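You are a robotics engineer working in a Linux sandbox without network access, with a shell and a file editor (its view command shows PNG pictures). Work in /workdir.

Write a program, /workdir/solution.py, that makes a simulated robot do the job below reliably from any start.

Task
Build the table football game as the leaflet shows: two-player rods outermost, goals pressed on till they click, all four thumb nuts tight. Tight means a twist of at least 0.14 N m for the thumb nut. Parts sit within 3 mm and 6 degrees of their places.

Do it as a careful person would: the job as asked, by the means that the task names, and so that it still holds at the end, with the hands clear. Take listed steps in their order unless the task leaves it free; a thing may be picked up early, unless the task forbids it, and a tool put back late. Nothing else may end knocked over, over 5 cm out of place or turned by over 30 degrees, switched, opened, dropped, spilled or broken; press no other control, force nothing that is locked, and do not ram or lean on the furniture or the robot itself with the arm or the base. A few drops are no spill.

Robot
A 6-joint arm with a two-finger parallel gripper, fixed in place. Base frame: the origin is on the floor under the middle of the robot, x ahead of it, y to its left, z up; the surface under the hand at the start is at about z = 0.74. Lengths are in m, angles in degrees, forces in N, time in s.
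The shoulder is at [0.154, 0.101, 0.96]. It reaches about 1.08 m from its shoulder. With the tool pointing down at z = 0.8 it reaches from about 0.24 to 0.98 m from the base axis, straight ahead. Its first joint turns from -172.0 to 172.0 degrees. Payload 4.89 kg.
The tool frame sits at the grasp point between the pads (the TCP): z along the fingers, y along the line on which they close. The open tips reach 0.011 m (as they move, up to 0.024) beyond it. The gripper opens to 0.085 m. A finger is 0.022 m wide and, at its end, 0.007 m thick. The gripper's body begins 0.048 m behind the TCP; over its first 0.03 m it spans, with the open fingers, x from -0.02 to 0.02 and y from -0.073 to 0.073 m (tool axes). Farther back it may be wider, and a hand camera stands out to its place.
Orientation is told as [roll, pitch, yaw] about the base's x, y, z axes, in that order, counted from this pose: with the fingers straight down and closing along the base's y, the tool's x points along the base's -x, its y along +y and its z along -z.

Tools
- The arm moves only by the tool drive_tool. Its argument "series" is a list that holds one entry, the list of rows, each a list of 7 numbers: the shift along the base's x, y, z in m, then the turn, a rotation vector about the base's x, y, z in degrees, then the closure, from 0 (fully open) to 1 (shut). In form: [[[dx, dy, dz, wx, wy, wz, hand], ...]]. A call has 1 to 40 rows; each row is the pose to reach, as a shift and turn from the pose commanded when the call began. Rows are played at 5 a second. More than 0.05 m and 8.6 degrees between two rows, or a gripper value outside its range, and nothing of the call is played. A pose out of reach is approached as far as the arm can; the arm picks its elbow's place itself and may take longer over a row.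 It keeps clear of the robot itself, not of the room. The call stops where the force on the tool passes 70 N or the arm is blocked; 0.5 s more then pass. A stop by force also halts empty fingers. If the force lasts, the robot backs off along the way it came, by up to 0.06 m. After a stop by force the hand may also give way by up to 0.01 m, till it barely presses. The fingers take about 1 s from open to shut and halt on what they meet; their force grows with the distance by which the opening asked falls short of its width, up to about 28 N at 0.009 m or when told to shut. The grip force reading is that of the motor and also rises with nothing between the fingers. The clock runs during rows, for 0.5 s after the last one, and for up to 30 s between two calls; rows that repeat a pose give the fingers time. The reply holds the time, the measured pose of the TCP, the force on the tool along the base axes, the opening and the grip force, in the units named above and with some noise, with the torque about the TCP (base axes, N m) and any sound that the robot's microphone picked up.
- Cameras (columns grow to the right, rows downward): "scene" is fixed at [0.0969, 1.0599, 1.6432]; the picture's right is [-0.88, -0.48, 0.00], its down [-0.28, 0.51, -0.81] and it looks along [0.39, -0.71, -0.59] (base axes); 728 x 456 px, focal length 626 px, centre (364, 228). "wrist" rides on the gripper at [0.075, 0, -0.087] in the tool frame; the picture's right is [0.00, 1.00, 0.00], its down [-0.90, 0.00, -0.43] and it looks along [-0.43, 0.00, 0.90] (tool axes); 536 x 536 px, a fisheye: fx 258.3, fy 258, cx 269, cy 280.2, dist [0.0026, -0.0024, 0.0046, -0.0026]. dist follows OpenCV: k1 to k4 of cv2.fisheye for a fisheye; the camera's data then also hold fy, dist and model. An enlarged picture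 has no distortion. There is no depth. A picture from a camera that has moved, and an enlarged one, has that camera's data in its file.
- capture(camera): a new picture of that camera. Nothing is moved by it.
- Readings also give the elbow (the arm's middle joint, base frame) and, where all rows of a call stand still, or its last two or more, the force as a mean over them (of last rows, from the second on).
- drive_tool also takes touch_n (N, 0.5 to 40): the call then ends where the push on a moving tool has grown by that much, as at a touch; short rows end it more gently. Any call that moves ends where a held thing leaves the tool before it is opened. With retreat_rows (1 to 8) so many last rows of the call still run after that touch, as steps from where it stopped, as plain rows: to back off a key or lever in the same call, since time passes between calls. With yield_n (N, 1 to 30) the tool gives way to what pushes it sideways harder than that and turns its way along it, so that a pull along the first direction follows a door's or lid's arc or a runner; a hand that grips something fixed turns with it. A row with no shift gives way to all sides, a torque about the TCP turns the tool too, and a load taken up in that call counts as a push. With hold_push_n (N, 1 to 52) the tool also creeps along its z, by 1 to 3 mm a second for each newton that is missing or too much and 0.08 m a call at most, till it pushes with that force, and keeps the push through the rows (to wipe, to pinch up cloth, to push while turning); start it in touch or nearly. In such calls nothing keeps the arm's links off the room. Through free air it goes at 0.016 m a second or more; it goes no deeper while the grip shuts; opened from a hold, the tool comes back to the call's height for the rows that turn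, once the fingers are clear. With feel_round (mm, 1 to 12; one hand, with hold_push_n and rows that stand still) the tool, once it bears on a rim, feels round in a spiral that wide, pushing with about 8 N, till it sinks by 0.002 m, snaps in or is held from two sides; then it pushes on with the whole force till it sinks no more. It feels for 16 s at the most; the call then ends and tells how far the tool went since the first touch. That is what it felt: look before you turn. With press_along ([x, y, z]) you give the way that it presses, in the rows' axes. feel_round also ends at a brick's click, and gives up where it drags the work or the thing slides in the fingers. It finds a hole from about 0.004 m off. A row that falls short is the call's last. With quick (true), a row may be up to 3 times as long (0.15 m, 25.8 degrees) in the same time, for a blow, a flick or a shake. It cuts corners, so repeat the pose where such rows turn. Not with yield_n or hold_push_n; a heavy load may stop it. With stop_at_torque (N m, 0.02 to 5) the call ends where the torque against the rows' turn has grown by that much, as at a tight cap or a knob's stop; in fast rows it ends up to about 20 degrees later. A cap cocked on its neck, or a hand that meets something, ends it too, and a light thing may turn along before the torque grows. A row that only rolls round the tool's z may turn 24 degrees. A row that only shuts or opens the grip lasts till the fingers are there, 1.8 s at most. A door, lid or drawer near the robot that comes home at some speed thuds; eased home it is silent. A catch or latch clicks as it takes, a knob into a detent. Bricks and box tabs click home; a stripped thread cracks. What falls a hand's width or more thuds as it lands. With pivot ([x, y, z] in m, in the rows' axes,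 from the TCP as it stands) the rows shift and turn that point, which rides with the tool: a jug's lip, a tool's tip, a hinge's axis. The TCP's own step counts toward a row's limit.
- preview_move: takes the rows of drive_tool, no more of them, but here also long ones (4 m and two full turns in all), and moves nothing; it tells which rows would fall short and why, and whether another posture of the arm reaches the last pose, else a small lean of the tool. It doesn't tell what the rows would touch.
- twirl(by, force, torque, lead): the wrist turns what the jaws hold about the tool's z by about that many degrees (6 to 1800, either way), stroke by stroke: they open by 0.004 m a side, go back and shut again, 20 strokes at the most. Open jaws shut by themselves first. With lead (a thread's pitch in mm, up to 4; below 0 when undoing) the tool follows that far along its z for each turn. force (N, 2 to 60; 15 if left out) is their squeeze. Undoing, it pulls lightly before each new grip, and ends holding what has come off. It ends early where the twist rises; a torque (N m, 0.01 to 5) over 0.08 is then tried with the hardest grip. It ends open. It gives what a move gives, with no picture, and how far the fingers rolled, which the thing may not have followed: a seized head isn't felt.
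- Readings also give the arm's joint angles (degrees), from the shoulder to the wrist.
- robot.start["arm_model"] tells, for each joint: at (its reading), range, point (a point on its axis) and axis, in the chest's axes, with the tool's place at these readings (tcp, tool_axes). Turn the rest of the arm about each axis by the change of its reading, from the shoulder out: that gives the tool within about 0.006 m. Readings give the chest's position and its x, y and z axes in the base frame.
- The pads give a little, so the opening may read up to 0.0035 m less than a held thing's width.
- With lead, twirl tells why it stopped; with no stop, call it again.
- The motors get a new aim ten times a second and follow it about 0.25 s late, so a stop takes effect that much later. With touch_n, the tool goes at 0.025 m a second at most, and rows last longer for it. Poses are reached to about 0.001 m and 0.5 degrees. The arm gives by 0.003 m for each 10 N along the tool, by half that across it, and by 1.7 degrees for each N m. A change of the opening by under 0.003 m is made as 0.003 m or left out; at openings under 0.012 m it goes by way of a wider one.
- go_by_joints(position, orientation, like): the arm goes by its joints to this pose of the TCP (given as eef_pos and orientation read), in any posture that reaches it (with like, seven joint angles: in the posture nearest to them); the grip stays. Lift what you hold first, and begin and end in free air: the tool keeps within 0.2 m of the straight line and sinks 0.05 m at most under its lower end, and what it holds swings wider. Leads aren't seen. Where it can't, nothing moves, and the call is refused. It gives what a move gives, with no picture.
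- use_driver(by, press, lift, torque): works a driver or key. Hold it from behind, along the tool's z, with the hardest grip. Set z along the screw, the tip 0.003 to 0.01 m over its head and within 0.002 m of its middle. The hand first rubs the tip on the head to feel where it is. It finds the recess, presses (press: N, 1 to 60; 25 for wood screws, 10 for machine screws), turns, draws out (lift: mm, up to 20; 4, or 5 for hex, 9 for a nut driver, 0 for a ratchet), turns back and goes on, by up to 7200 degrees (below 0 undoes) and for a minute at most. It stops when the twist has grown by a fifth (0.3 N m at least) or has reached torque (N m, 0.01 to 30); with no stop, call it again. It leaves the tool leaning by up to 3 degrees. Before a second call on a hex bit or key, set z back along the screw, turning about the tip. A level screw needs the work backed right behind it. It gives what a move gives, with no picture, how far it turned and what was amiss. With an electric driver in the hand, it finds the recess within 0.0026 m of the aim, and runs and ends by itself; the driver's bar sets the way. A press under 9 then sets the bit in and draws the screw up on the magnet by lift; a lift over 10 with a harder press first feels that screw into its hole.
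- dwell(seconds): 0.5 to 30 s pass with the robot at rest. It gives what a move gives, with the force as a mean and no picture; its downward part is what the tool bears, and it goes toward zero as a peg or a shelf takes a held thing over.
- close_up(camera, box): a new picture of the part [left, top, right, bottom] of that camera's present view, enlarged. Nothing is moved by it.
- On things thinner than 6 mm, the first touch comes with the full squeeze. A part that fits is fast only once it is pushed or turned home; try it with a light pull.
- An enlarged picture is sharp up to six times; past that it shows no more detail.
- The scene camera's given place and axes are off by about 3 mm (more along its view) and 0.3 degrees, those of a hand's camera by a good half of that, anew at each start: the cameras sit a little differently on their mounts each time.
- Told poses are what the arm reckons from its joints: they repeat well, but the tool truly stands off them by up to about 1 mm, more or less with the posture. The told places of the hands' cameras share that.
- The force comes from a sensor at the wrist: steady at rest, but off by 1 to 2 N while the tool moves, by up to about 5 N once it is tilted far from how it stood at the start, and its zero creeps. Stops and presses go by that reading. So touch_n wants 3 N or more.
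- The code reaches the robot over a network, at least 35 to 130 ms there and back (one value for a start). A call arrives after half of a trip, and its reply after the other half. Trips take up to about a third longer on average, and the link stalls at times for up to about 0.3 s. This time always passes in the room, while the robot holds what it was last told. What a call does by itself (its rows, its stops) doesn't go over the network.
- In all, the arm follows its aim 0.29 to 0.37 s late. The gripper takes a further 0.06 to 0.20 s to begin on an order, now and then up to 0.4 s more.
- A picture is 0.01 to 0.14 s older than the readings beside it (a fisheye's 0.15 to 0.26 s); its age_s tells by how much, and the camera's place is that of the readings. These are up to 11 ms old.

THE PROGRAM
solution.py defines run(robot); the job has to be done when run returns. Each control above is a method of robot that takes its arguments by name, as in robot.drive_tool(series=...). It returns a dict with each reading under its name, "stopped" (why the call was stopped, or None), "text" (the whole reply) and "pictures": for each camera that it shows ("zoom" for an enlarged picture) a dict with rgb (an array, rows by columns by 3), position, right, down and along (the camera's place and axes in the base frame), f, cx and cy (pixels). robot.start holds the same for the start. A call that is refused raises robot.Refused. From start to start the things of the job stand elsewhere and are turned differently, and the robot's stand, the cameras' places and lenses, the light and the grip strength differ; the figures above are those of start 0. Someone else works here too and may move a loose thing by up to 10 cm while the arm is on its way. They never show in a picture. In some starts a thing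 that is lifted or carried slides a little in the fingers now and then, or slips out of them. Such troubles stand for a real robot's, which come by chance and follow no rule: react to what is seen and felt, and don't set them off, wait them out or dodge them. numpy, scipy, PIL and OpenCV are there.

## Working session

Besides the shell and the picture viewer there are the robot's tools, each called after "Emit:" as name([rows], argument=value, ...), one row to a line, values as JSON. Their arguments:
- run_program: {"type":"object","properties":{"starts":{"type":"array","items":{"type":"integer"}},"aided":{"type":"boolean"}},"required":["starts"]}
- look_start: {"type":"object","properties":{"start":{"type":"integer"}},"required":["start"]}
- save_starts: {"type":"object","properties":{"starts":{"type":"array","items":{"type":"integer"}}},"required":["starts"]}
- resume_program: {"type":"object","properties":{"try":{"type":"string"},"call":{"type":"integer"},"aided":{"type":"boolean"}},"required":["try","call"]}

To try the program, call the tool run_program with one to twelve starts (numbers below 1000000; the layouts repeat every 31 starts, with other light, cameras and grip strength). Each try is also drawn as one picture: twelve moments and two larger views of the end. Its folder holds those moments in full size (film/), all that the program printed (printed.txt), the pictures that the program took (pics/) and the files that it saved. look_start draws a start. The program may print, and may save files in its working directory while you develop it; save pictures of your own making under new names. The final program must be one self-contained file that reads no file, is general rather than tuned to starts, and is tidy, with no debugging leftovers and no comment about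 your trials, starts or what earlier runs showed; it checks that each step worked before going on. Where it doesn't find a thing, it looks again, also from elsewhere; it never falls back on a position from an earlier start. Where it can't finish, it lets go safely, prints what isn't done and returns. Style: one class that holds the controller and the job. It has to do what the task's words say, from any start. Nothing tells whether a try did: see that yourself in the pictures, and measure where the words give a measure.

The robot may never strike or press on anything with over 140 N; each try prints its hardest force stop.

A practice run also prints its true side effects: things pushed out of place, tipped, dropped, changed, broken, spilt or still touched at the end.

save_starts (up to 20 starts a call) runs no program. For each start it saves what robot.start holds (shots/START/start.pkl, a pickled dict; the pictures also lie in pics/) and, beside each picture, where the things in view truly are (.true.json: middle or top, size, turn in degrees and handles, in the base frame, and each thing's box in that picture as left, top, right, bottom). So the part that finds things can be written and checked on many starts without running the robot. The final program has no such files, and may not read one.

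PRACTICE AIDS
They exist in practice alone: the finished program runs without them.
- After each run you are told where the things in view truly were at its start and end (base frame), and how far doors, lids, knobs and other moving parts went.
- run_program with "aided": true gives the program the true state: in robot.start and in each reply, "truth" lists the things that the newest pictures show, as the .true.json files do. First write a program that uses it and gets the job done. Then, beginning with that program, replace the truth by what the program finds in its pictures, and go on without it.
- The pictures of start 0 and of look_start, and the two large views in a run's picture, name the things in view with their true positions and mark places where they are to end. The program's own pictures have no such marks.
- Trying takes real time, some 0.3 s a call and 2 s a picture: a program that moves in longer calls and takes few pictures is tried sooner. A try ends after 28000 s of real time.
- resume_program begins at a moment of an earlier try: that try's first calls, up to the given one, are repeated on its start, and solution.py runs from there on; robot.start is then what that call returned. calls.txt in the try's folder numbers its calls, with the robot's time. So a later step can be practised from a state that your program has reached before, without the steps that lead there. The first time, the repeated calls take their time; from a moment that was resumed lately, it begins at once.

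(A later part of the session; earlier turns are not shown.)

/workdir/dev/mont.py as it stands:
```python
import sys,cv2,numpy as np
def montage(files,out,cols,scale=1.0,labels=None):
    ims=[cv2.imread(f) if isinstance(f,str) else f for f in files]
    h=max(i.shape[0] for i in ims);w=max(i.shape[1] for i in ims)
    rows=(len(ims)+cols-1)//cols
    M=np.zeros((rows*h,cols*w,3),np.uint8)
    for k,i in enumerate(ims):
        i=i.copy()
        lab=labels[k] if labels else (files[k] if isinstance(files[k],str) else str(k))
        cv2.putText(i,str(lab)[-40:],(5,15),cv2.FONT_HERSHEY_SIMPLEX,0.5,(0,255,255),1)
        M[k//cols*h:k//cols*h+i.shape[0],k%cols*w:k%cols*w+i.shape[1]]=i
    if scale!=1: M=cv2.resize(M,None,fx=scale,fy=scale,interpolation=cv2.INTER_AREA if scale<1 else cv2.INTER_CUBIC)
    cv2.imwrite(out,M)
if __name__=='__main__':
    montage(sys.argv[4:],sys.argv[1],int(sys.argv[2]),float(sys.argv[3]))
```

View /workdir/dev/m1.png

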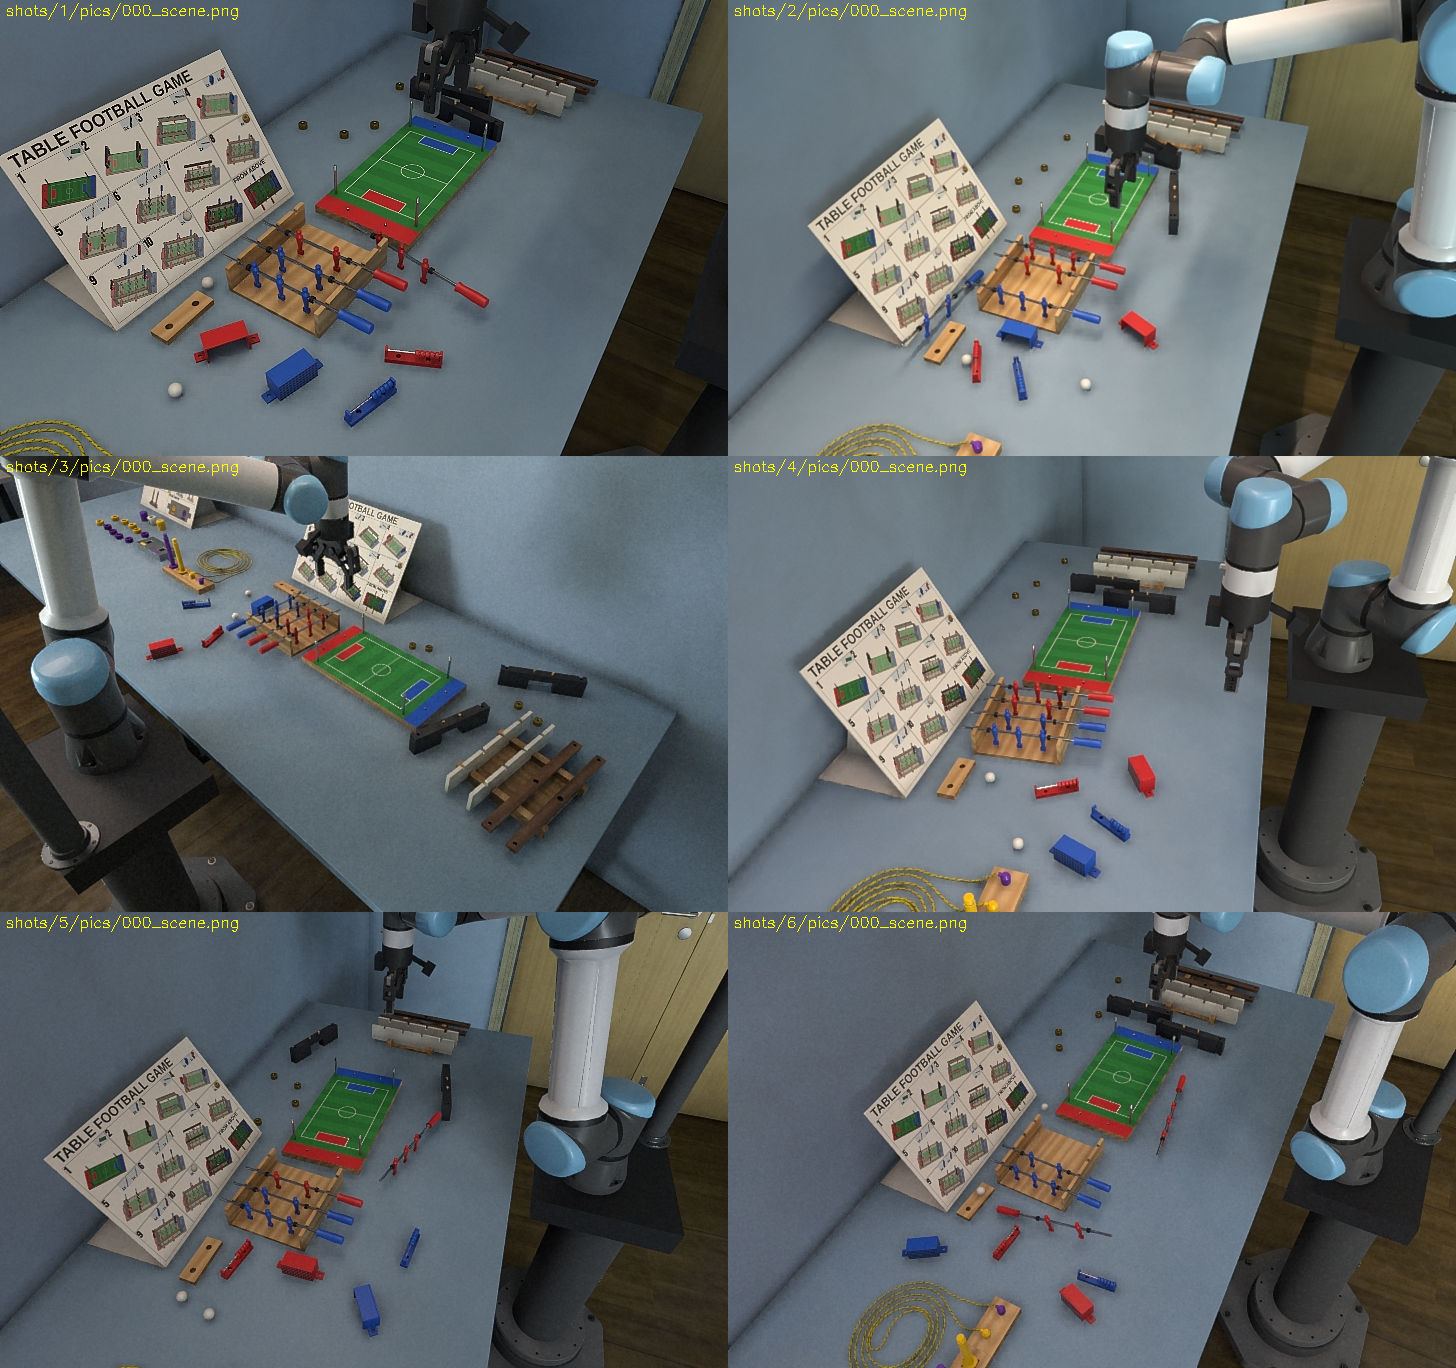

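View /workdir/dev/m4.png

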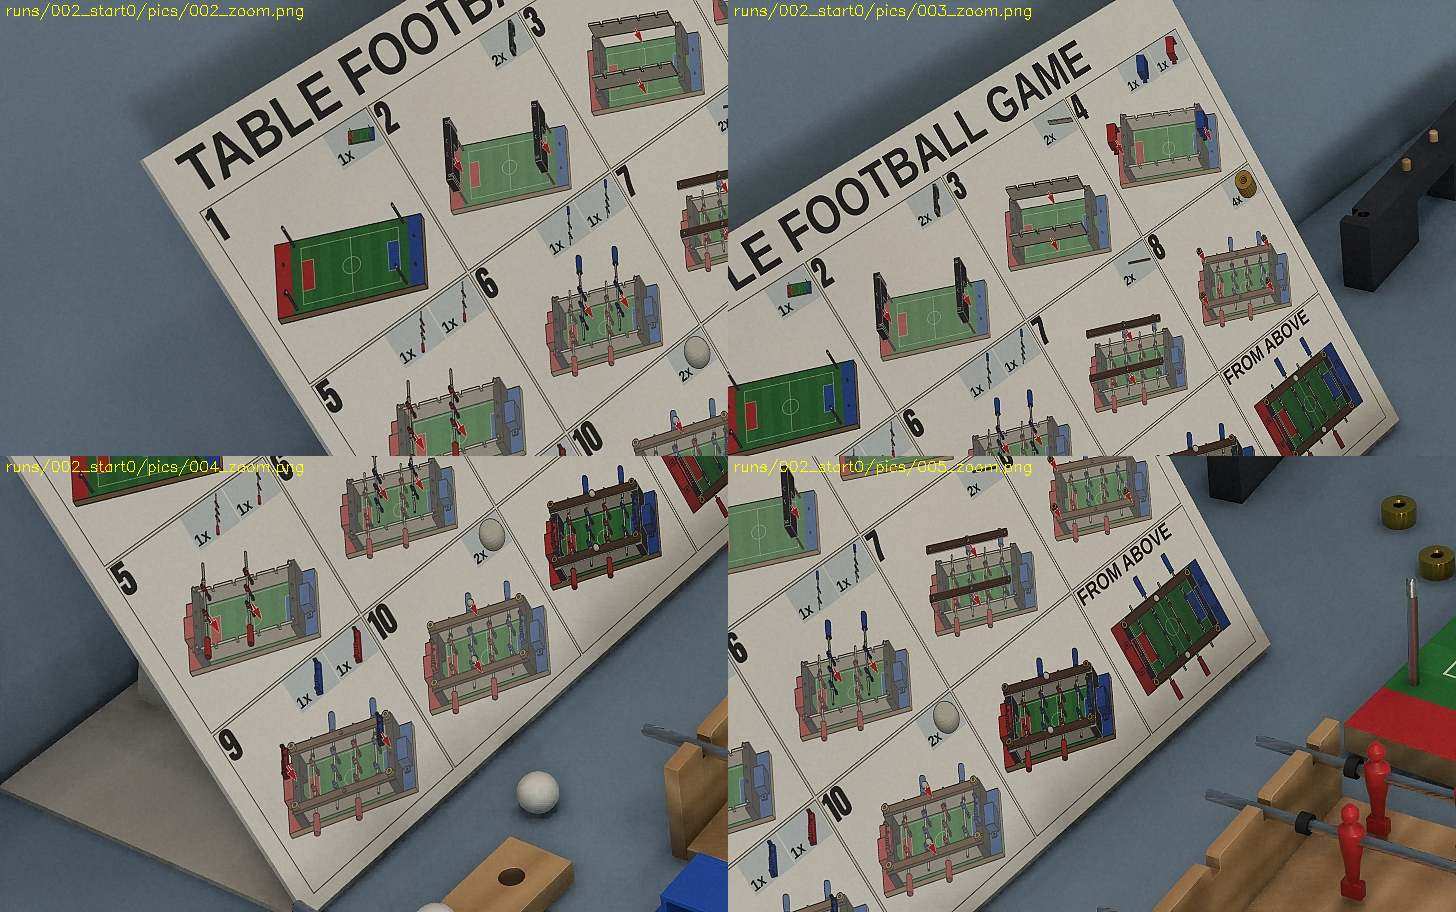

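View /workdir/dev/m2.png

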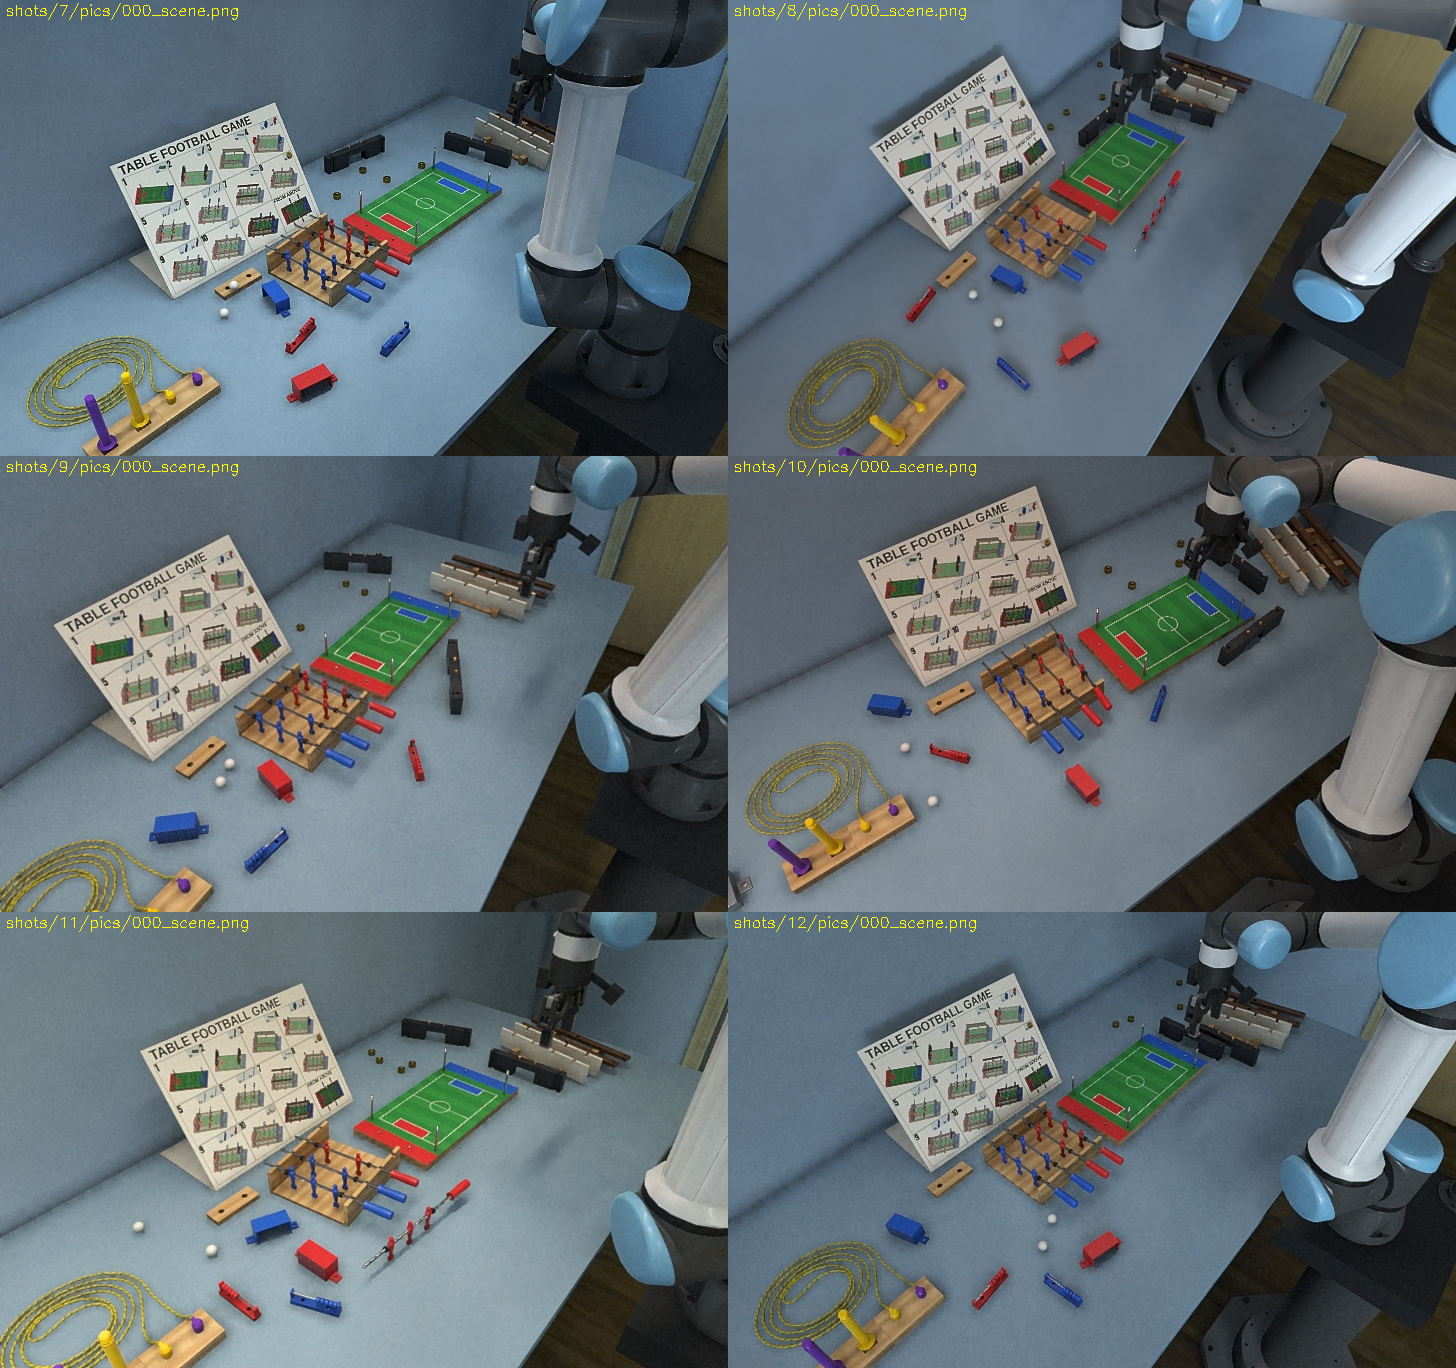

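```bash
cd /workdir && cat > dev/truth.py <<'E'
import json,pickle,glob
def truth(s):
    th={}
    out=[]
    for c in ('scene','wrist'):
        for t in json.load(open(f'/workdir/shots/{s}/pics/000_{c}.true.json'))['things']:
            k=(t['name'],tuple(t['centre']))
            if k not in th: th[k]=t; out.append(t)
    return out
if __name__=='__main__':
  import collections
  by=collections.defaultdict(list)
  for s in range(20):
    st=pickle.load(open(f'/workdir/shots/{s}/start.pkl','rb'))
    p=st['pictures']
    print(s,st['eef_pos'],st['orientation'],st['chest position'],st['arm_model']['point'][1],[round(x,2) for x in p['scene']['position']],p['scene']['f'],p['scene']['rgb'].shape,p['wrist']['f'],p['wrist']['rgb'].shape,p['wrist'].get('model'))
    for t in truth(s): by[t['name']].append((s,t))
  for n,l in by.items():
    print(n,len(l),set(tuple(t['size']) for s,t in l))
    print('  ',' '.join(f"{s}:({t['centre'][0]:.2f},{t['centre'][1]:.2f},{t['centre'][2]:.3f},{t['yaw']:.0f},{t['tilt']})" for s,t in l if s<12))
E
python3 dev/truth.py
```

```text
0 [0.4212, -0.1519, 1.0441] [0.1, 0.0, 0.0] [0.0001, 0.0001, 0.96] [0.1539, 0.1012, 0.0] [np.float64(0.1), np.float64(1.06), np.float64(1.64)] 626.4 (456, 728, 3) 258.3 (536, 536, 3) fisheye
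1 [0.5707, 0.1325, 1.0659] [0.0, 0.1, -0.1] [0.0, -0.0002, 0.9601] [0.0603, 0.138, 0.0] [np.float64(0.26), np.float64(0.83), np.float64(1.47)] 599.9 (456, 728, 3) 258.3 (536, 536, 3) fisheye
2 [0.61, 0.161, 1.0103] [0.0, 0.0, 0.0] [-0.0002, -0.0002, 0.9601] [0.0533, 0.1378, 0.0] [np.float64(0.31), np.float64(1.09), np.float64(1.7)] 626.4 (456, 728, 3) 258.3 (536, 536, 3) fisheye
3 [0.6146, -0.0995, 1.0019] [0.0, 0.0, 0.0] [0.0001, 0.0, 0.9599] [0.116, 0.1261, 0.0] [np.float64(-0.06), np.float64(-0.82), np.float64(1.52)] 475.7 (456, 728, 3) 258.3 (536, 536, 3) fisheye
4 [0.2952, 0.4837, 1.0392] [0.0, 0.0, 0.0] [0.0001, 0.0002, 0.96] [-0.0452, 0.0893, 0.0] [np.float64(0.3), np.float64(1.34), np.float64(1.62)] 626.4 (456, 728, 3) 258.3 (536, 536, 3) fisheye
5 [0.5947, -0.2523, 1.0011] [0.0, -0.1, 0.1] [-0.0001, 0.0, 0.96] [0.1456, 0.1082, 0.0] [np.float64(0.31), np.float64(0.84), np.float64(1.56)] 459.2 (456, 728, 3) 258.3 (536, 536, 3) fisheye
6 [0.5763, -0.0803, 1.0711] [0.0, 0.0, 0.0] [-0.0, -0.0002, 0.9601] [0.1155, 0.1264, 0.0] [np.float64(0.19), np.float64(1.09), np.float64(1.94)] 626.4 (456, 728, 3) 258.3 (536, 536, 3) fisheye
7 [0.4939, -0.3451, 1.018] [0.0, -0.1, -0.1] [0.0001, 0.0001, 0.96] [0.1695, 0.0839, 0.0] [np.float64(-0.11), np.float64(0.85), np.float64(1.64)] 626.4 (456, 728, 3) 258.3 (536, 536, 3) fisheye
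8 [0.5547, 0.0793, 1.0808] [0.0, 0.0, 0.0] [0.0, 0.0001, 0.96] [0.0753, 0.1371, 0.0] [np.float64(0.19), np.float64(0.73), np.float64(1.66)] 455.3 (456, 728, 3) 258.3 (536, 536, 3) fisheye
9 [0.4095, -0.1846, 0.9935] [-0.1, 0.0, 0.0] [-0.0, -0.0001, 0.9599] [0.1618, 0.0931, 0.0] [np.float64(0.21), np.float64(0.75), np.float64(1.52)] 525.2 (456, 728, 3) 258.3 (536, 536, 3) fisheye
10 [0.6394, -0.0818, 0.9829] [0.0, -0.1, 0.0] [0.0, -0.0001, 0.96] [0.1101, 0.1286, 0.0] [np.float64(0.08), np.float64(0.62), np.float64(1.74)] 554.3 (456, 728, 3) 258.3 (536, 536, 3) fisheye
11 [0.4879, -0.2386, 1.0105] [0.0, 0.1, 0.0] [0.0001, 0.0002, 0.9599] [0.1576, 0.0976, 0.0] [np.float64(0.15), np.float64(0.72), np.float64(1.48)] 550.0 (456, 728, 3) 258.3 (536, 536, 3) fisheye
12 [0.5217, -0.1068, 0.9843] [0.0, 0.0, 0.0] [0.0, 0.0001, 0.9601] [0.1277, 0.1202, 0.0] [np.float64(0.09), np.float64(0.79), np.float64(1.65)] 508.3 (456, 728, 3) 258.3 (536, 536, 3) fisheye
13 [0.5318, 0.3141, 1.0191] [0.0, -0.1, 0.0] [-0.0002, -0.0, 0.9599] [0.0128, 0.1297, 0.0] [np.float64(0.11), np.float64(-0.78), np.float64(1.6)] 373.6 (456, 728, 3) 258.3 (536, 536, 3) fisheye
14 [0.4157, -0.2374, 1.0292] [0.0, 0.0, 0.0] [-0.0001, 0.0, 0.9599] [0.1687, 0.085, 0.0] [np.float64(-0.01), np.float64(0.79), np.float64(1.53)] 562.5 (456, 728, 3) 258.3 (536, 536, 3) fisheye
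15 [0.4524, -0.1239, 0.9862] [-0.1, 0.0, 0.1] [0.0001, -0.0002, 0.96] [0.1421, 0.1109, 0.0] [np.float64(0.17), np.float64(0.63), np.float64(2.1)] 531.9 (456, 728, 3) 258.3 (536, 536, 3) fisheye
16 [0.375, -0.2194, 1.056] [0.1, 0.1, -0.1] [0.0001, -0.0001, 0.9599] [0.1734, 0.0786, 0.0] [np.float64(0.38), np.float64(0.81), np.float64(1.56)] 413.5 (456, 728, 3) 258.3 (536, 536, 3) fisheye
17 [0.5874, -0.0987, 1.0046] [0.0, 0.0, 0.0] [0.0001, 0.0002, 0.9602] [0.1185, 0.125, 0.0] [np.float64(0.35), np.float64(0.92), np.float64(1.52)] 475.8 (456, 728, 3) 258.3 (536, 536, 3) fisheye
18 [0.5531, -0.0985, 1.0667] [0.0, 0.0, 0.0] [-0.0, 0.0001, 0.96] [0.1221, 0.1232, 0.0] [np.float64(0.1), np.float64(0.66), np.float64(1.52)] 441.2 (456, 728, 3) 258.3 (536, 536, 3) fisheye
19 [0.3403, -0.3084, 1.0861] [0.0, -0.1, 0.0] [-0.0001, -0.0, 0.9599] [0.1866, 0.055, 0.0] [np.float64(0.11), np.float64(0.56), np.float64(1.73)] 456.3 (456, 728, 3) 258.3 (536, 536, 3) fisheye
end wall 40 {(0.022, 0.204, 0.057)}
   0:(0.98,-0.25,0.768,8,0) 0:(0.49,-0.13,0.768,156,0) 1:(0.72,-0.30,0.768,79,0) 1:(0.78,-0.37,0.768,-88,0) 2:(0.58,-0.16,0.768,16,0) 2:(0.72,-0.36,0.768,-97,0) 3:(0.61,-0.46,0.768,72,0) 3:(0.90,-0.54,0.768,29,0) 4:(0.57,-0.20,0.768,91,0) 4:(0.69,-0.26,0.768,-89,0) 5:(0.89,-0.36,0.768,-20,0) 5:(0.43,-0.23,0.768,-168,0) 6:(0.56,-0.29,0.768,89,0) 6:(0.73,-0.34,0.768,-88,0) 7:(0.96,-0.26,0.768,173,0) 7:(0.72,-0.52,0.768,-81,0) 8:(0.63,-0.35,0.768,100,0) 8:(0.80,-0.16,0.768,177,0) 9:(0.52,-0.10,0.768,28,0) 9:(0.98,-0.43,0.768,-67,0) 10:(0.57,-0.19,0.768,5,0) 10:(0.77,-0.33,0.768,-88,0) 11:(0.64,-0.49,0.768,91,0) 11:(0.94,-0.51,0.768,110,0)
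side wall 40 {(0.277, 0.008, 0.05)}
   0:(0.64,-0.56,0.773,-13,0) 0:(0.63,-0.61,0.773,-13,0) 1:(0.68,-0.47,0.773,-4,0) 1:(0.67,-0.52,0.773,-4,0) 2:(0.66,-0.47,0.773,-2,0) 2:(0.65,-0.52,0.773,-2,0) 3:(0.61,-0.57,0.773,-6,0) 3:(0.60,-0.62,0.773,-6,0) 4:(0.60,-0.34,0.773,0,0) 4:(0.60,-0.40,0.773,0,0) 5:(0.59,-0.47,0.773,-4,0) 5:(0.58,-0.52,0.773,-4,0) 6:(0.59,-0.43,0.773,0,0) 6:(0.59,-0.48,0.773,0,0) 7:(0.67,-0.61,0.773,-10,0) 7:(0.66,-0.66,0.773,-10,0) 8:(0.66,-0.43,0.773,3,0) 8:(0.66,-0.49,0.773,3,0) 9:(0.61,-0.43,0.773,-3,0) 9:(0.60,-0.49,0.773,-3,0) 10:(0.72,-0.45,0.773,-18,0) 10:(0.71,-0.50,0.773,-18,0) 11:(0.64,-0.58,0.773,-11,0) 11:(0.63,-0.63,0.773,-11,0)
top rail 40 {(0.312, 0.022, 0.01)}
   0:(0.62,-0.66,0.769,-13,0) 0:(0.61,-0.72,0.769,-13,0) 1:(0.67,-0.58,0.769,-4,0) 1:(0.66,-0.63,0.769,-4,0) 2:(0.65,-0.58,0.769,-2,0) 2:(0.65,-0.63,0.769,-2,0) 3:(0.59,-0.68,0.769,-6,0) 3:(0.59,-0.73,0.769,-6,0) 4:(0.60,-0.45,0.769,0,0) 4:(0.60,-0.50,0.769,0,0) 5:(0.58,-0.57,0.769,-4,0) 5:(0.58,-0.63,0.769,-4,0) 6:(0.59,-0.54,0.769,0,0) 6:(0.59,-0.59,0.769,0,0) 7:(0.65,-0.72,0.769,-10,0) 7:(0.64,-0.77,0.769,-10,0) 8:(0.66,-0.54,0.769,3,0) 8:(0.67,-0.59,0.769,3,0) 9:(0.60,-0.54,0.769,-3,0) 9:(0.60,-0.59,0.769,-3,0) 10:(0.69,-0.55,0.769,-18,0) 10:(0.67,-0.60,0.769,-18,0) 11:(0.62,-0.68,0.769,-11,0) 11:(0.61,-0.74,0.769,-11,0)
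red score bar 20 {(0.016, 0.084, 0.026)}
   0:(0.65,0.39,0.753,87,0) 1:(0.49,0.33,0.753,-65,0) 2:(0.80,0.45,0.753,28,0) 3:(0.46,0.25,0.753,110,0) 4:(0.58,0.54,0.753,-60,0) 5:(0.71,0.44,0.753,-9,0) 6:(0.68,0.52,0.753,176,0) 7:(0.56,0.31,0.753,12,0) 8:(0.78,0.57,0.753,-170,0) 9:(0.47,0.15,0.753,-140,0) 10:(0.71,0.53,0.753,-53,0) 11:(0.65,0.45,0.753,93,0)
small white ball 40 {(0.02, 0.02, 0.02)}
   0:(0.81,0.28,0.750,122,0) 0:(0.79,0.38,0.762,-95,0) 1:(0.85,0.39,0.750,70,0) 1:(0.74,0.56,0.750,-177,0) 2:(0.58,0.42,0.750,115,0) 2:(0.82,0.45,0.750,-37,111) 3:(0.68,0.37,0.750,-142,0) 3:(0.57,0.29,0.750,-103,0) 4:(0.61,0.68,0.750,-99,0) 4:(0.72,0.55,0.750,-144,0) 5:(0.70,0.55,0.750,92,0) 5:(0.77,0.54,0.750,120,0) 6:(0.80,0.43,0.762,17,0) 6:(0.80,0.12,0.750,-126,0) 7:(0.72,0.38,0.750,-145,0) 7:(0.76,0.32,0.762,38,0) 8:(0.61,0.50,0.750,53,0) 8:(0.70,0.49,0.750,-146,0) 9:(0.76,0.39,0.750,105,0) 9:(0.77,0.35,0.750,158,0) 10:(0.63,0.60,0.750,-61,0) 10:(0.77,0.59,0.750,-125,0) 11:(0.92,0.46,0.750,-20,0) 11:(0.77,0.41,0.750,-156,0)
blue score bar 20 {(0.016, 0.084, 0.026)}
   0:(0.49,0.43,0.753,-164,0) 1:(0.50,0.43,0.753,-16,0) 2:(0.70,0.46,0.753,-145,0) 3:(0.52,0.44,0.753,-126,0) 4:(0.47,0.60,0.753,-119,0) 5:(0.39,0.30,0.753,-4,0) 6:(0.46,0.52,0.753,-86,0) 7:(0.42,0.19,0.753,-173,0) 8:(0.51,0.57,0.753,85,0) 9:(0.59,0.45,0.753,174,0) 10:(0.55,0.10,0.753,-145,0) 11:(0.55,0.37,0.753,-68,0)
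red two-player rod 20 {(0.018, 0.288, 0.055)}
   0:(0.63,0.14,0.780,-86,0) 1:(0.70,0.25,0.780,-90,0) 2:(0.75,0.20,0.780,-90,0) 3:(0.62,0.09,0.780,-91,0) 4:(0.67,0.35,0.780,-86,0) 5:(0.66,0.24,0.780,-93,0) 6:(0.60,0.45,0.771,93,13) 7:(0.66,0.09,0.780,-84,0) 8:(0.66,0.23,0.780,-89,0) 9:(0.70,0.15,0.780,-90,0) 10:(0.71,0.26,0.780,-87,0) 11:(0.72,0.09,0.780,-80,0)
blue three-player rod 20 {(0.018, 0.288, 0.055)}
   0:(0.62,0.24,0.780,-86,0) 1:(0.70,0.35,0.780,-90,0) 2:(0.75,0.30,0.780,-90,0) 3:(0.62,0.19,0.780,-91,0) 4:(0.67,0.45,0.780,-86,0) 5:(0.66,0.34,0.780,-93,0) 6:(0.67,0.36,0.780,-91,0) 7:(0.65,0.19,0.780,-84,0) 8:(0.66,0.33,0.780,-89,0) 9:(0.70,0.25,0.780,-90,0) 10:(0.70,0.36,0.780,-87,0) 11:(0.70,0.19,0.780,-80,0)
red three-player rod 20 {(0.018, 0.288, 0.055)}
   0:(0.63,0.09,0.780,-86,0) 1:(0.58,0.18,0.768,-99,0) 2:(0.75,0.15,0.780,-90,0) 3:(0.62,0.04,0.780,-91,0) 4:(0.68,0.30,0.780,-86,0) 5:(0.46,0.03,0.768,-16,0) 6:(0.49,0.03,0.768,8,0) 7:(0.66,0.04,0.780,-84,0) 8:(0.48,0.04,0.768,8,0) 9:(0.70,0.10,0.780,-90,0) 10:(0.73,0.20,0.778,-97,3) 11:(0.52,0.14,0.768,-3,0)
blue two-player rod 20 {(0.018, 0.288, 0.055)}
   0:(0.67,0.44,0.771,-92,13) 1:(0.70,0.30,0.780,-90,0) 2:(0.92,0.37,0.771,0,13) 3:(0.62,0.14,0.780,-91,0) 4:(0.67,0.40,0.780,-86,0) 5:(0.66,0.29,0.780,-93,0) 6:(0.67,0.31,0.780,-91,0) 7:(0.65,0.14,0.780,-84,0) 8:(0.66,0.28,0.780,-89,0) 9:(0.70,0.20,0.780,-90,0) 10:(0.70,0.31,0.780,-87,0) 11:(0.71,0.14,0.780,-80,0)
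red goal 20 {(0.032, 0.098, 0.034)}
   0:(0.36,0.27,0.757,43,0) 1:(0.74,0.47,0.757,147,0) 2:(0.53,0.27,0.757,66,0) 3:(0.33,0.29,0.757,70,0) 4:(0.44,0.47,0.757,-148,0) 5:(0.59,0.41,0.757,-88,0) 6:(0.47,0.58,0.757,-111,0) 7:(0.45,0.38,0.757,165,0) 8:(0.43,0.45,0.757,159,0) 9:(0.67,0.33,0.757,-106,0) 10:(0.49,0.35,0.757,-87,0) 11:(0.61,0.31,0.757,-88,0)
blue goal 20 {(0.032, 0.098, 0.034)}
   0:(0.67,0.31,0.757,-88,0) 1:(0.62,0.46,0.757,163,0) 2:(0.75,0.36,0.757,-87,0) 3:(0.65,0.27,0.757,-87,0) 4:(0.51,0.69,0.757,70,0) 5:(0.43,0.45,0.757,-145,0) 6:(0.83,0.62,0.757,122,0) 7:(0.67,0.28,0.757,-104,0) 8:(0.66,0.41,0.757,-84,0) 9:(0.74,0.50,0.757,131,0) 10:(0.89,0.58,0.757,135,0) 11:(0.73,0.31,0.757,-24,0)
```

```bash
cd /workdir && cat > dev/ex.py <<'E'
import numpy as np, cv2, json, pickle
from scipy.spatial.transform import Rotation as Rot
R0=np.diag([-1.,1,-1])
def rpy(r,p,y): return Rot.from_euler('xyz',[r,p,y],degrees=True).as_matrix()@R0
class Ex:
    def __init__(s,robot):
        s.r=robot; s.last=robot.start; s.sync(); s.hand=0.0
    def sync(s):
        s.p=np.array(s.last['eef_pos'],float); s.R=rpy(*s.last['orientation'])
    def rows(s,p,R,hand,step=0.04,ang=7.5):
        d=np.array(p)-s.p; w=Rot.from_matrix(R@s.R.T).as_rotvec(degrees=True)
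        n=int(max(1,np.ceil(np.linalg.norm(d)/step),np.ceil(np.linalg.norm(w)/ang)))
        return [[*(d*k/n),*(w*k/n),hand] for k in range(1,n+1)]
    def go(s,p=None,R=None,hand=None,step=0.04,ang=7.5,hold=0,show=False,**kw):
        p=s.p if p is None else np.array(p,float); R=s.R if R is None else R
        if hand is not None: s.hand=hand
        rows=s.rows(p,R,s.hand,step,ang); rows+= [rows[-1]]*hold
        rows=[[float(x) for x in r] for r in rows]
        s.last=s.r.drive_tool(series=[rows],**kw)
        if s.last['stopped']: s.sync(); print('STOP',s.last['stopped'])
        else: s.p,s.R=p.copy(),R.copy()
        if show: print(s.last['text'])
        return s.last
    def brief(s,tag=''):
        l=s.last; print(tag,l['time'],l['eef_pos'],l['orientation'],'F',l['force'],'T',l['ft_torque'],'w',l['width'],l['finger_force'],l['stopped'])
    def zoom_at(s,cam,P,half):
        pic=s.r.capture(camera=cam)['pictures'][cam] if cam=='wrist' and 0 else None
    def wristcam(s):
        R=rpy(*s.last['orientation']); p=np.array(s.last['eef_pos'])
        a=np.radians(25.5)
        return p+R@[0.075,0,-0.087], R@[0,1,0], R@[-np.cos(a),0,-np.sin(a)], R@[-np.sin(a),0,np.cos(a)]
    def zoom(s,P,half):
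        c,r,d,a=s.wristcam(); v=np.array(P)-c; x,y,z=v@r,v@d,v@a
        th=np.arctan2(np.hypot(x,y),z); k=258.3*th/max(np.hypot(x,y),1e-9)
        u,w=269+k*x,280.2+k*y
        h=258.3*half/np.linalg.norm(v)
        return s.r.close_up(camera='wrist',box=[int(max(0,u-h)),int(max(0,w-h)),int(min(536,u+h)),int(min(536,w+h))])
    def look(s,P,dist,r,p,y):
        R=rpy(r,p,y); a=np.radians(25.5)
        al=R@[-np.sin(a),0,np.cos(a)]
        # aim a little short of the camera's axis, clear of the fingers
        c=np.array(P)-dist*(R@[-np.sin(np.radians(10)),0,np.cos(np.radians(10))])
        s.go(c-R@[0.075,0,-0.087],R,hold=1)
E
cat > solution.py <<'E'
import sys; sys.path.insert(0,'/workdir/dev')
from ex import *
def run(robot):
    e=Ex(robot)
    r=e.go([0.66,0.08,1.02],rpy(0,-35,0),hold=1,show=True)
    print(r.keys(), r['pictures'].keys())
    r=robot.capture(camera='wrist'); print(r['text']); print({k:v for k,v in r['pictures']['wrist'].items() if k!='rgb'})
    for box in ([150,150,390,390],):
        r=robot.close_up(camera='wrist',box=box); print(r['text']); print({k:v for k,v in r['pictures']['zoom'].items() if k!='rgb'})
    for x in (150,230,310):
      for y in (190,260,330):
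        r=robot.close_up(camera='wrist',box=[x,y,x+90,y+90])
E
```

```text
(no output)
```

Emit:
run_program(starts=[0])

```text
start 0: the program ran to its end; ended at 4 s after 12 calls; force stops 0; side effects: none; picture: runs/003_start0/film.png
truly, at the start (base frame, m): end wall middle [0.977, -0.25, 0.768], turned 8.0 degrees; side wall middle [0.644, -0.556, 0.773], turned -13.0 degrees; top rail middle [0.62, -0.663, 0.769], turned -13.0 degrees; red score bar middle [0.654, 0.386, 0.753], turned 87.0 degrees; small white ball middle [0.81, 0.277, 0.75], turned 122.0 degrees; end wall middle [0.49, -0.129, 0.768], turned 156.0 degrees; side wall middle [0.632, -0.61, 0.773], turned -13.0 degrees; top rail middle [0.608, -0.716, 0.769], turned -13.0 degrees; blue score bar middle [0.487, 0.428, 0.753], turned -164.0 degrees; small white ball middle [0.785, 0.382, 0.762], turned -95.0 degrees; red two-player rod middle [0.626, 0.142, 0.78], turned -86.0 degrees; blue three-player rod middle [0.62, 0.242, 0.78], turned -86.0 degrees; red three-player rod middle [0.629, 0.092, 0.78], turned -86.0 degrees; blue two-player rod middle [0.667, 0.443, 0.771], turned -92.0 degrees; red goal middle [0.359, 0.271, 0.757], turned 43.0 degrees; blue goal middle [0.669, 0.311, 0.757], turned -88.0 degrees
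truly, at the end (base frame, m): end wall middle [0.977, -0.25, 0.768], turned 8.0 degrees; side wall middle [0.644, -0.556, 0.773], turned -13.0 degrees; top rail middle [0.62, -0.663, 0.769], turned -13.0 degrees; red score bar middle [0.654, 0.386, 0.753], turned 87.0 degrees; small white ball middle [0.81, 0.277, 0.75], turned 122.0 degrees; end wall middle [0.49, -0.129, 0.768], turned 156.0 degrees; side wall middle [0.632, -0.61, 0.773], turned -13.0 degrees; top rail middle [0.608, -0.716, 0.769], turned -13.0 degrees; blue score bar middle [0.487, 0.428, 0.753], turned -164.0 degrees; small white ball middle [0.785, 0.382, 0.762], turned -95.0 degrees; red two-player rod middle [0.626, 0.142, 0.78], turned -86.0 degrees; blue three-player rod middle [0.62, 0.242, 0.78], turned -86.0 degrees; red three-player rod middle [0.629, 0.092, 0.78], turned -86.0 degrees; blue two-player rod middle [0.667, 0.443, 0.771], turned -92.0 degrees; red goal middle [0.359, 0.271, 0.757], turned 43.0 degrees; blue goal middle [0.669, 0.311, 0.757], turned -88.0 degrees
time: 2.8
eef_pos: [0.6595, 0.0804, 1.0202]
orientation: [0.0, -35.1, -0.1]
force: [0.3, -1.1, -0.8]
ft_torque: [0.13, -0.01, 0.07]
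width: 0.0853
finger_force: 0.1
joint angles: [-6.7, 5.8, 0.0, 118.7, 159.4, 86.2, -5.4]
elbow: [0.1031, 0.0021, 1.383]
joints allow a turn about the tool's z of: [180.0, -170.0]
chest position: [0.0001, 0.0001, 0.96]
chest axes: [[1.0, 0.0, 0.0], [0.0, 1.0, 0.0], [0.0, 0.0, 1.0]]
dict_keys(['stopped', 'text', 'time', 'eef_pos', 'orientation', 'force', 'ft_torque', 'width', 'finger_force', 'joint angles', 'elbow', "joints allow a turn about the tool's z of", 'chest position', 'chest axes', 'pictures']) dict_keys([])
taken
{'position': array([0.5473, 0.0811, 1.048 ]), 'right': array([ 5.e-04,  1.e+00, -4.e-04]), 'down': array([0.4916, 0.    , 0.8709]), 'along': array([ 8.708e-01, -6.000e-04, -4.916e-01]), 'f': 258.3, 'cx': 269.0, 'cy': 280.2, 'fy': 258.0, 'dist': array([ 0.0026, -0.0024,  0.0046, -0.0026]), 'model': 'fisheye', 'age_s': 0.225}
1.87 times; it has an f, cx and cy of its own
{'position': array([0.5473, 0.081 , 1.048 ]), 'right': array([ 4.e-04,  1.e+00, -3.e-04]), 'down': array([0.4914, 0.    , 0.871 ]), 'along': array([ 8.710e-01, -5.000e-04, -4.914e-01]), 'f': 484.0, 'cx': 265.1, 'cy': 294.4, 'age_s': 0.232}
```

```bash
cd /workdir && ls runs/003_start0/pics; cat runs/003_start0/calls.txt; python3 dev/mont.py dev/m1.png 2 1 runs/003_start0/pics/00{2,3}_*.png; cat runs/003_start0/pics/004_zoom.json
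```

```text
000_scene.json
000_scene.png
000_wrist.json
000_wrist.png
002_wrist.json
002_wrist.png
003_zoom.json
003_zoom.png
004_zoom.json
004_zoom.png
005_zoom.json
005_zoom.png
006_zoom.json
006_zoom.png
007_zoom.json
007_zoom.png
008_zoom.json
008_zoom.png
009_zoom.json
009_zoom.png
010_zoom.json
010_zoom.png
011_zoom.json
011_zoom.png
012_zoom.json
012_zoom.png
1 2.8 s drive_tool
2 2.9 s capture
3 3.0 s close_up
4 3.2 s close_up
5 3.3 s close_up
6 3.4 s close_up
7 3.6 s close_up
8 3.7 s close_up
9 3.8 s close_up
10 4.0 s close_up
11 4.1 s close_up
12 4.3 s close_up
{"position": [0.5473, 0.081, 1.048], "right": [0.0004, 1.0, -0.0002], "down": [0.4914, -0.0001, 0.871], "along": [0.871, -0.0004, -0.4914], "f": 1317.4, "cx": 684.3, "cy": 528.2, "age_s": 0.204}
```

View /workdir/dev/m1.png

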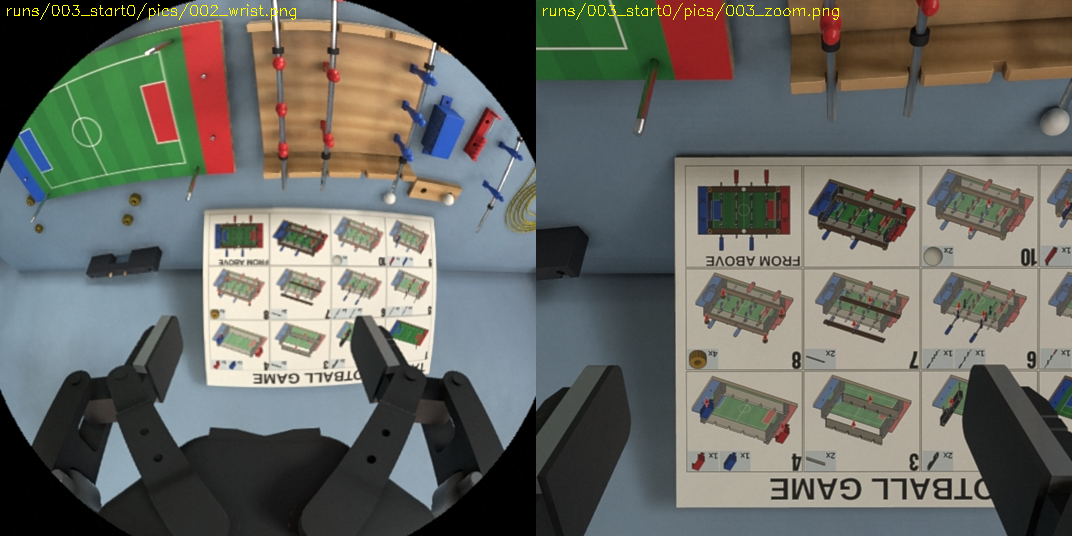

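```bash
cd /workdir && cat > solution.py <<'E'
import sys; sys.path.insert(0,'/workdir/dev')
from ex import *
def run(robot):
    e=Ex(robot)
    e.go([0.66,0.08,1.05],rpy(0,-35,0))
    for y in (0.10,0.25):
        r=e.go([0.78,y,1.04],rpy(0,-40,0),hold=1)
        r=robot.capture(camera='wrist')
        for x in (160,240,320):
          for v in (130,200,270):
            r=robot.close_up(camera='wrist',box=[x-10,v,x+80,v+90])
E
```

```text
(no output)
```

Emit:
run_program(starts=[0])

```text
start 0: the program ran to its end; ended at 9 s after 23 calls; force stops 0; side effects: none; picture: runs/004_start0/film.png
truly, at the start (base frame, m): end wall middle [0.977, -0.25, 0.768], turned 8.0 degrees; side wall middle [0.644, -0.556, 0.773], turned -13.0 degrees; top rail middle [0.62, -0.663, 0.769], turned -13.0 degrees; red score bar middle [0.654, 0.386, 0.753], turned 87.0 degrees; small white ball middle [0.81, 0.277, 0.75], turned 122.0 degrees; end wall middle [0.49, -0.129, 0.768], turned 156.0 degrees; side wall middle [0.632, -0.61, 0.773], turned -13.0 degrees; top rail middle [0.608, -0.716, 0.769], turned -13.0 degrees; blue score bar middle [0.487, 0.428, 0.753], turned -164.0 degrees; small white ball middle [0.785, 0.382, 0.762], turned -95.0 degrees; red two-player rod middle [0.626, 0.142, 0.78], turned -86.0 degrees; blue three-player rod middle [0.62, 0.242, 0.78], turned -86.0 degrees; red three-player rod middle [0.629, 0.092, 0.78], turned -86.0 degrees; blue two-player rod middle [0.667, 0.443, 0.771], turned -92.0 degrees; red goal middle [0.359, 0.271, 0.757], turned 43.0 degrees; blue goal middle [0.669, 0.311, 0.757], turned -88.0 degrees
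truly, at the end (base frame, m): end wall middle [0.977, -0.25, 0.768], turned 8.0 degrees; side wall middle [0.644, -0.556, 0.773], turned -13.0 degrees; top rail middle [0.62, -0.663, 0.769], turned -13.0 degrees; red score bar middle [0.654, 0.386, 0.753], turned 87.0 degrees; small white ball middle [0.81, 0.277, 0.75], turned 122.0 degrees; end wall middle [0.49, -0.129, 0.768], turned 156.0 degrees; side wall middle [0.632, -0.61, 0.773], turned -13.0 degrees; top rail middle [0.608, -0.716, 0.769], turned -13.0 degrees; blue score bar middle [0.487, 0.428, 0.753], turned -164.0 degrees; small white ball middle [0.785, 0.382, 0.762], turned -95.0 degrees; red two-player rod middle [0.626, 0.142, 0.78], turned -86.0 degrees; blue three-player rod middle [0.62, 0.242, 0.78], turned -86.0 degrees; red three-player rod middle [0.629, 0.092, 0.78], turned -86.0 degrees; blue two-player rod middle [0.667, 0.443, 0.771], turned -92.0 degrees; red goal middle [0.359, 0.271, 0.757], turned 43.0 degrees; blue goal middle [0.669, 0.311, 0.757], turned -88.0 degrees
```

```bash
cd /workdir && ls runs/004_start0/pics/*.png; python3 - <<'E'
import cv2,numpy as np,json,glob
fs=sorted(glob.glob('runs/004_start0/pics/*zoom.png'))
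for k,grp in enumerate((fs[:9],fs[9:])):
    M=np.zeros((1500,1700,3),np.uint8)
    for f in grp:
        j=json.load(open(f[:-3]+'json')); im=cv2.imread(f); s=1400/j['f']
        A=np.array([[s,0,850-s*j['cx']],[0,s,1000-s*j['cy']]])
        w=cv2.warpAffine(im,A,(1700,1500),flags=cv2.INTER_CUBIC); m=cv2.erode(cv2.warpAffine(np.ones(im.shape[:2],np.uint8),A,(1700,1500)),np.ones((3,3)))
        M[m>0]=w[m>0]
    cv2.imwrite(f'dev/m{k+1}.png',M[::-1,::-1])
E
```

```text
runs/004_start0/pics/000_scene.png
runs/004_start0/pics/000_wrist.png
runs/004_start0/pics/003_wrist.png
runs/004_start0/pics/004_zoom.png
runs/004_start0/pics/005_zoom.png
runs/004_start0/pics/006_zoom.png
runs/004_start0/pics/007_zoom.png
runs/004_start0/pics/009_zoom.png
runs/004_start0/pics/010_zoom.png
runs/004_start0/pics/011_zoom.png
runs/004_start0/pics/012_zoom.png
runs/004_start0/pics/013_zoom.png
runs/004_start0/pics/015_wrist.png
runs/004_start0/pics/016_zoom.png
runs/004_start0/pics/017_zoom.png
runs/004_start0/pics/018_zoom.png
runs/004_start0/pics/019_zoom.png
runs/004_start0/pics/020_zoom.png
runs/004_start0/pics/021_zoom.png
runs/004_start0/pics/022_zoom.png
runs/004_start0/pics/023_zoom.png
runs/004_start0/pics/024_zoom.png
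```

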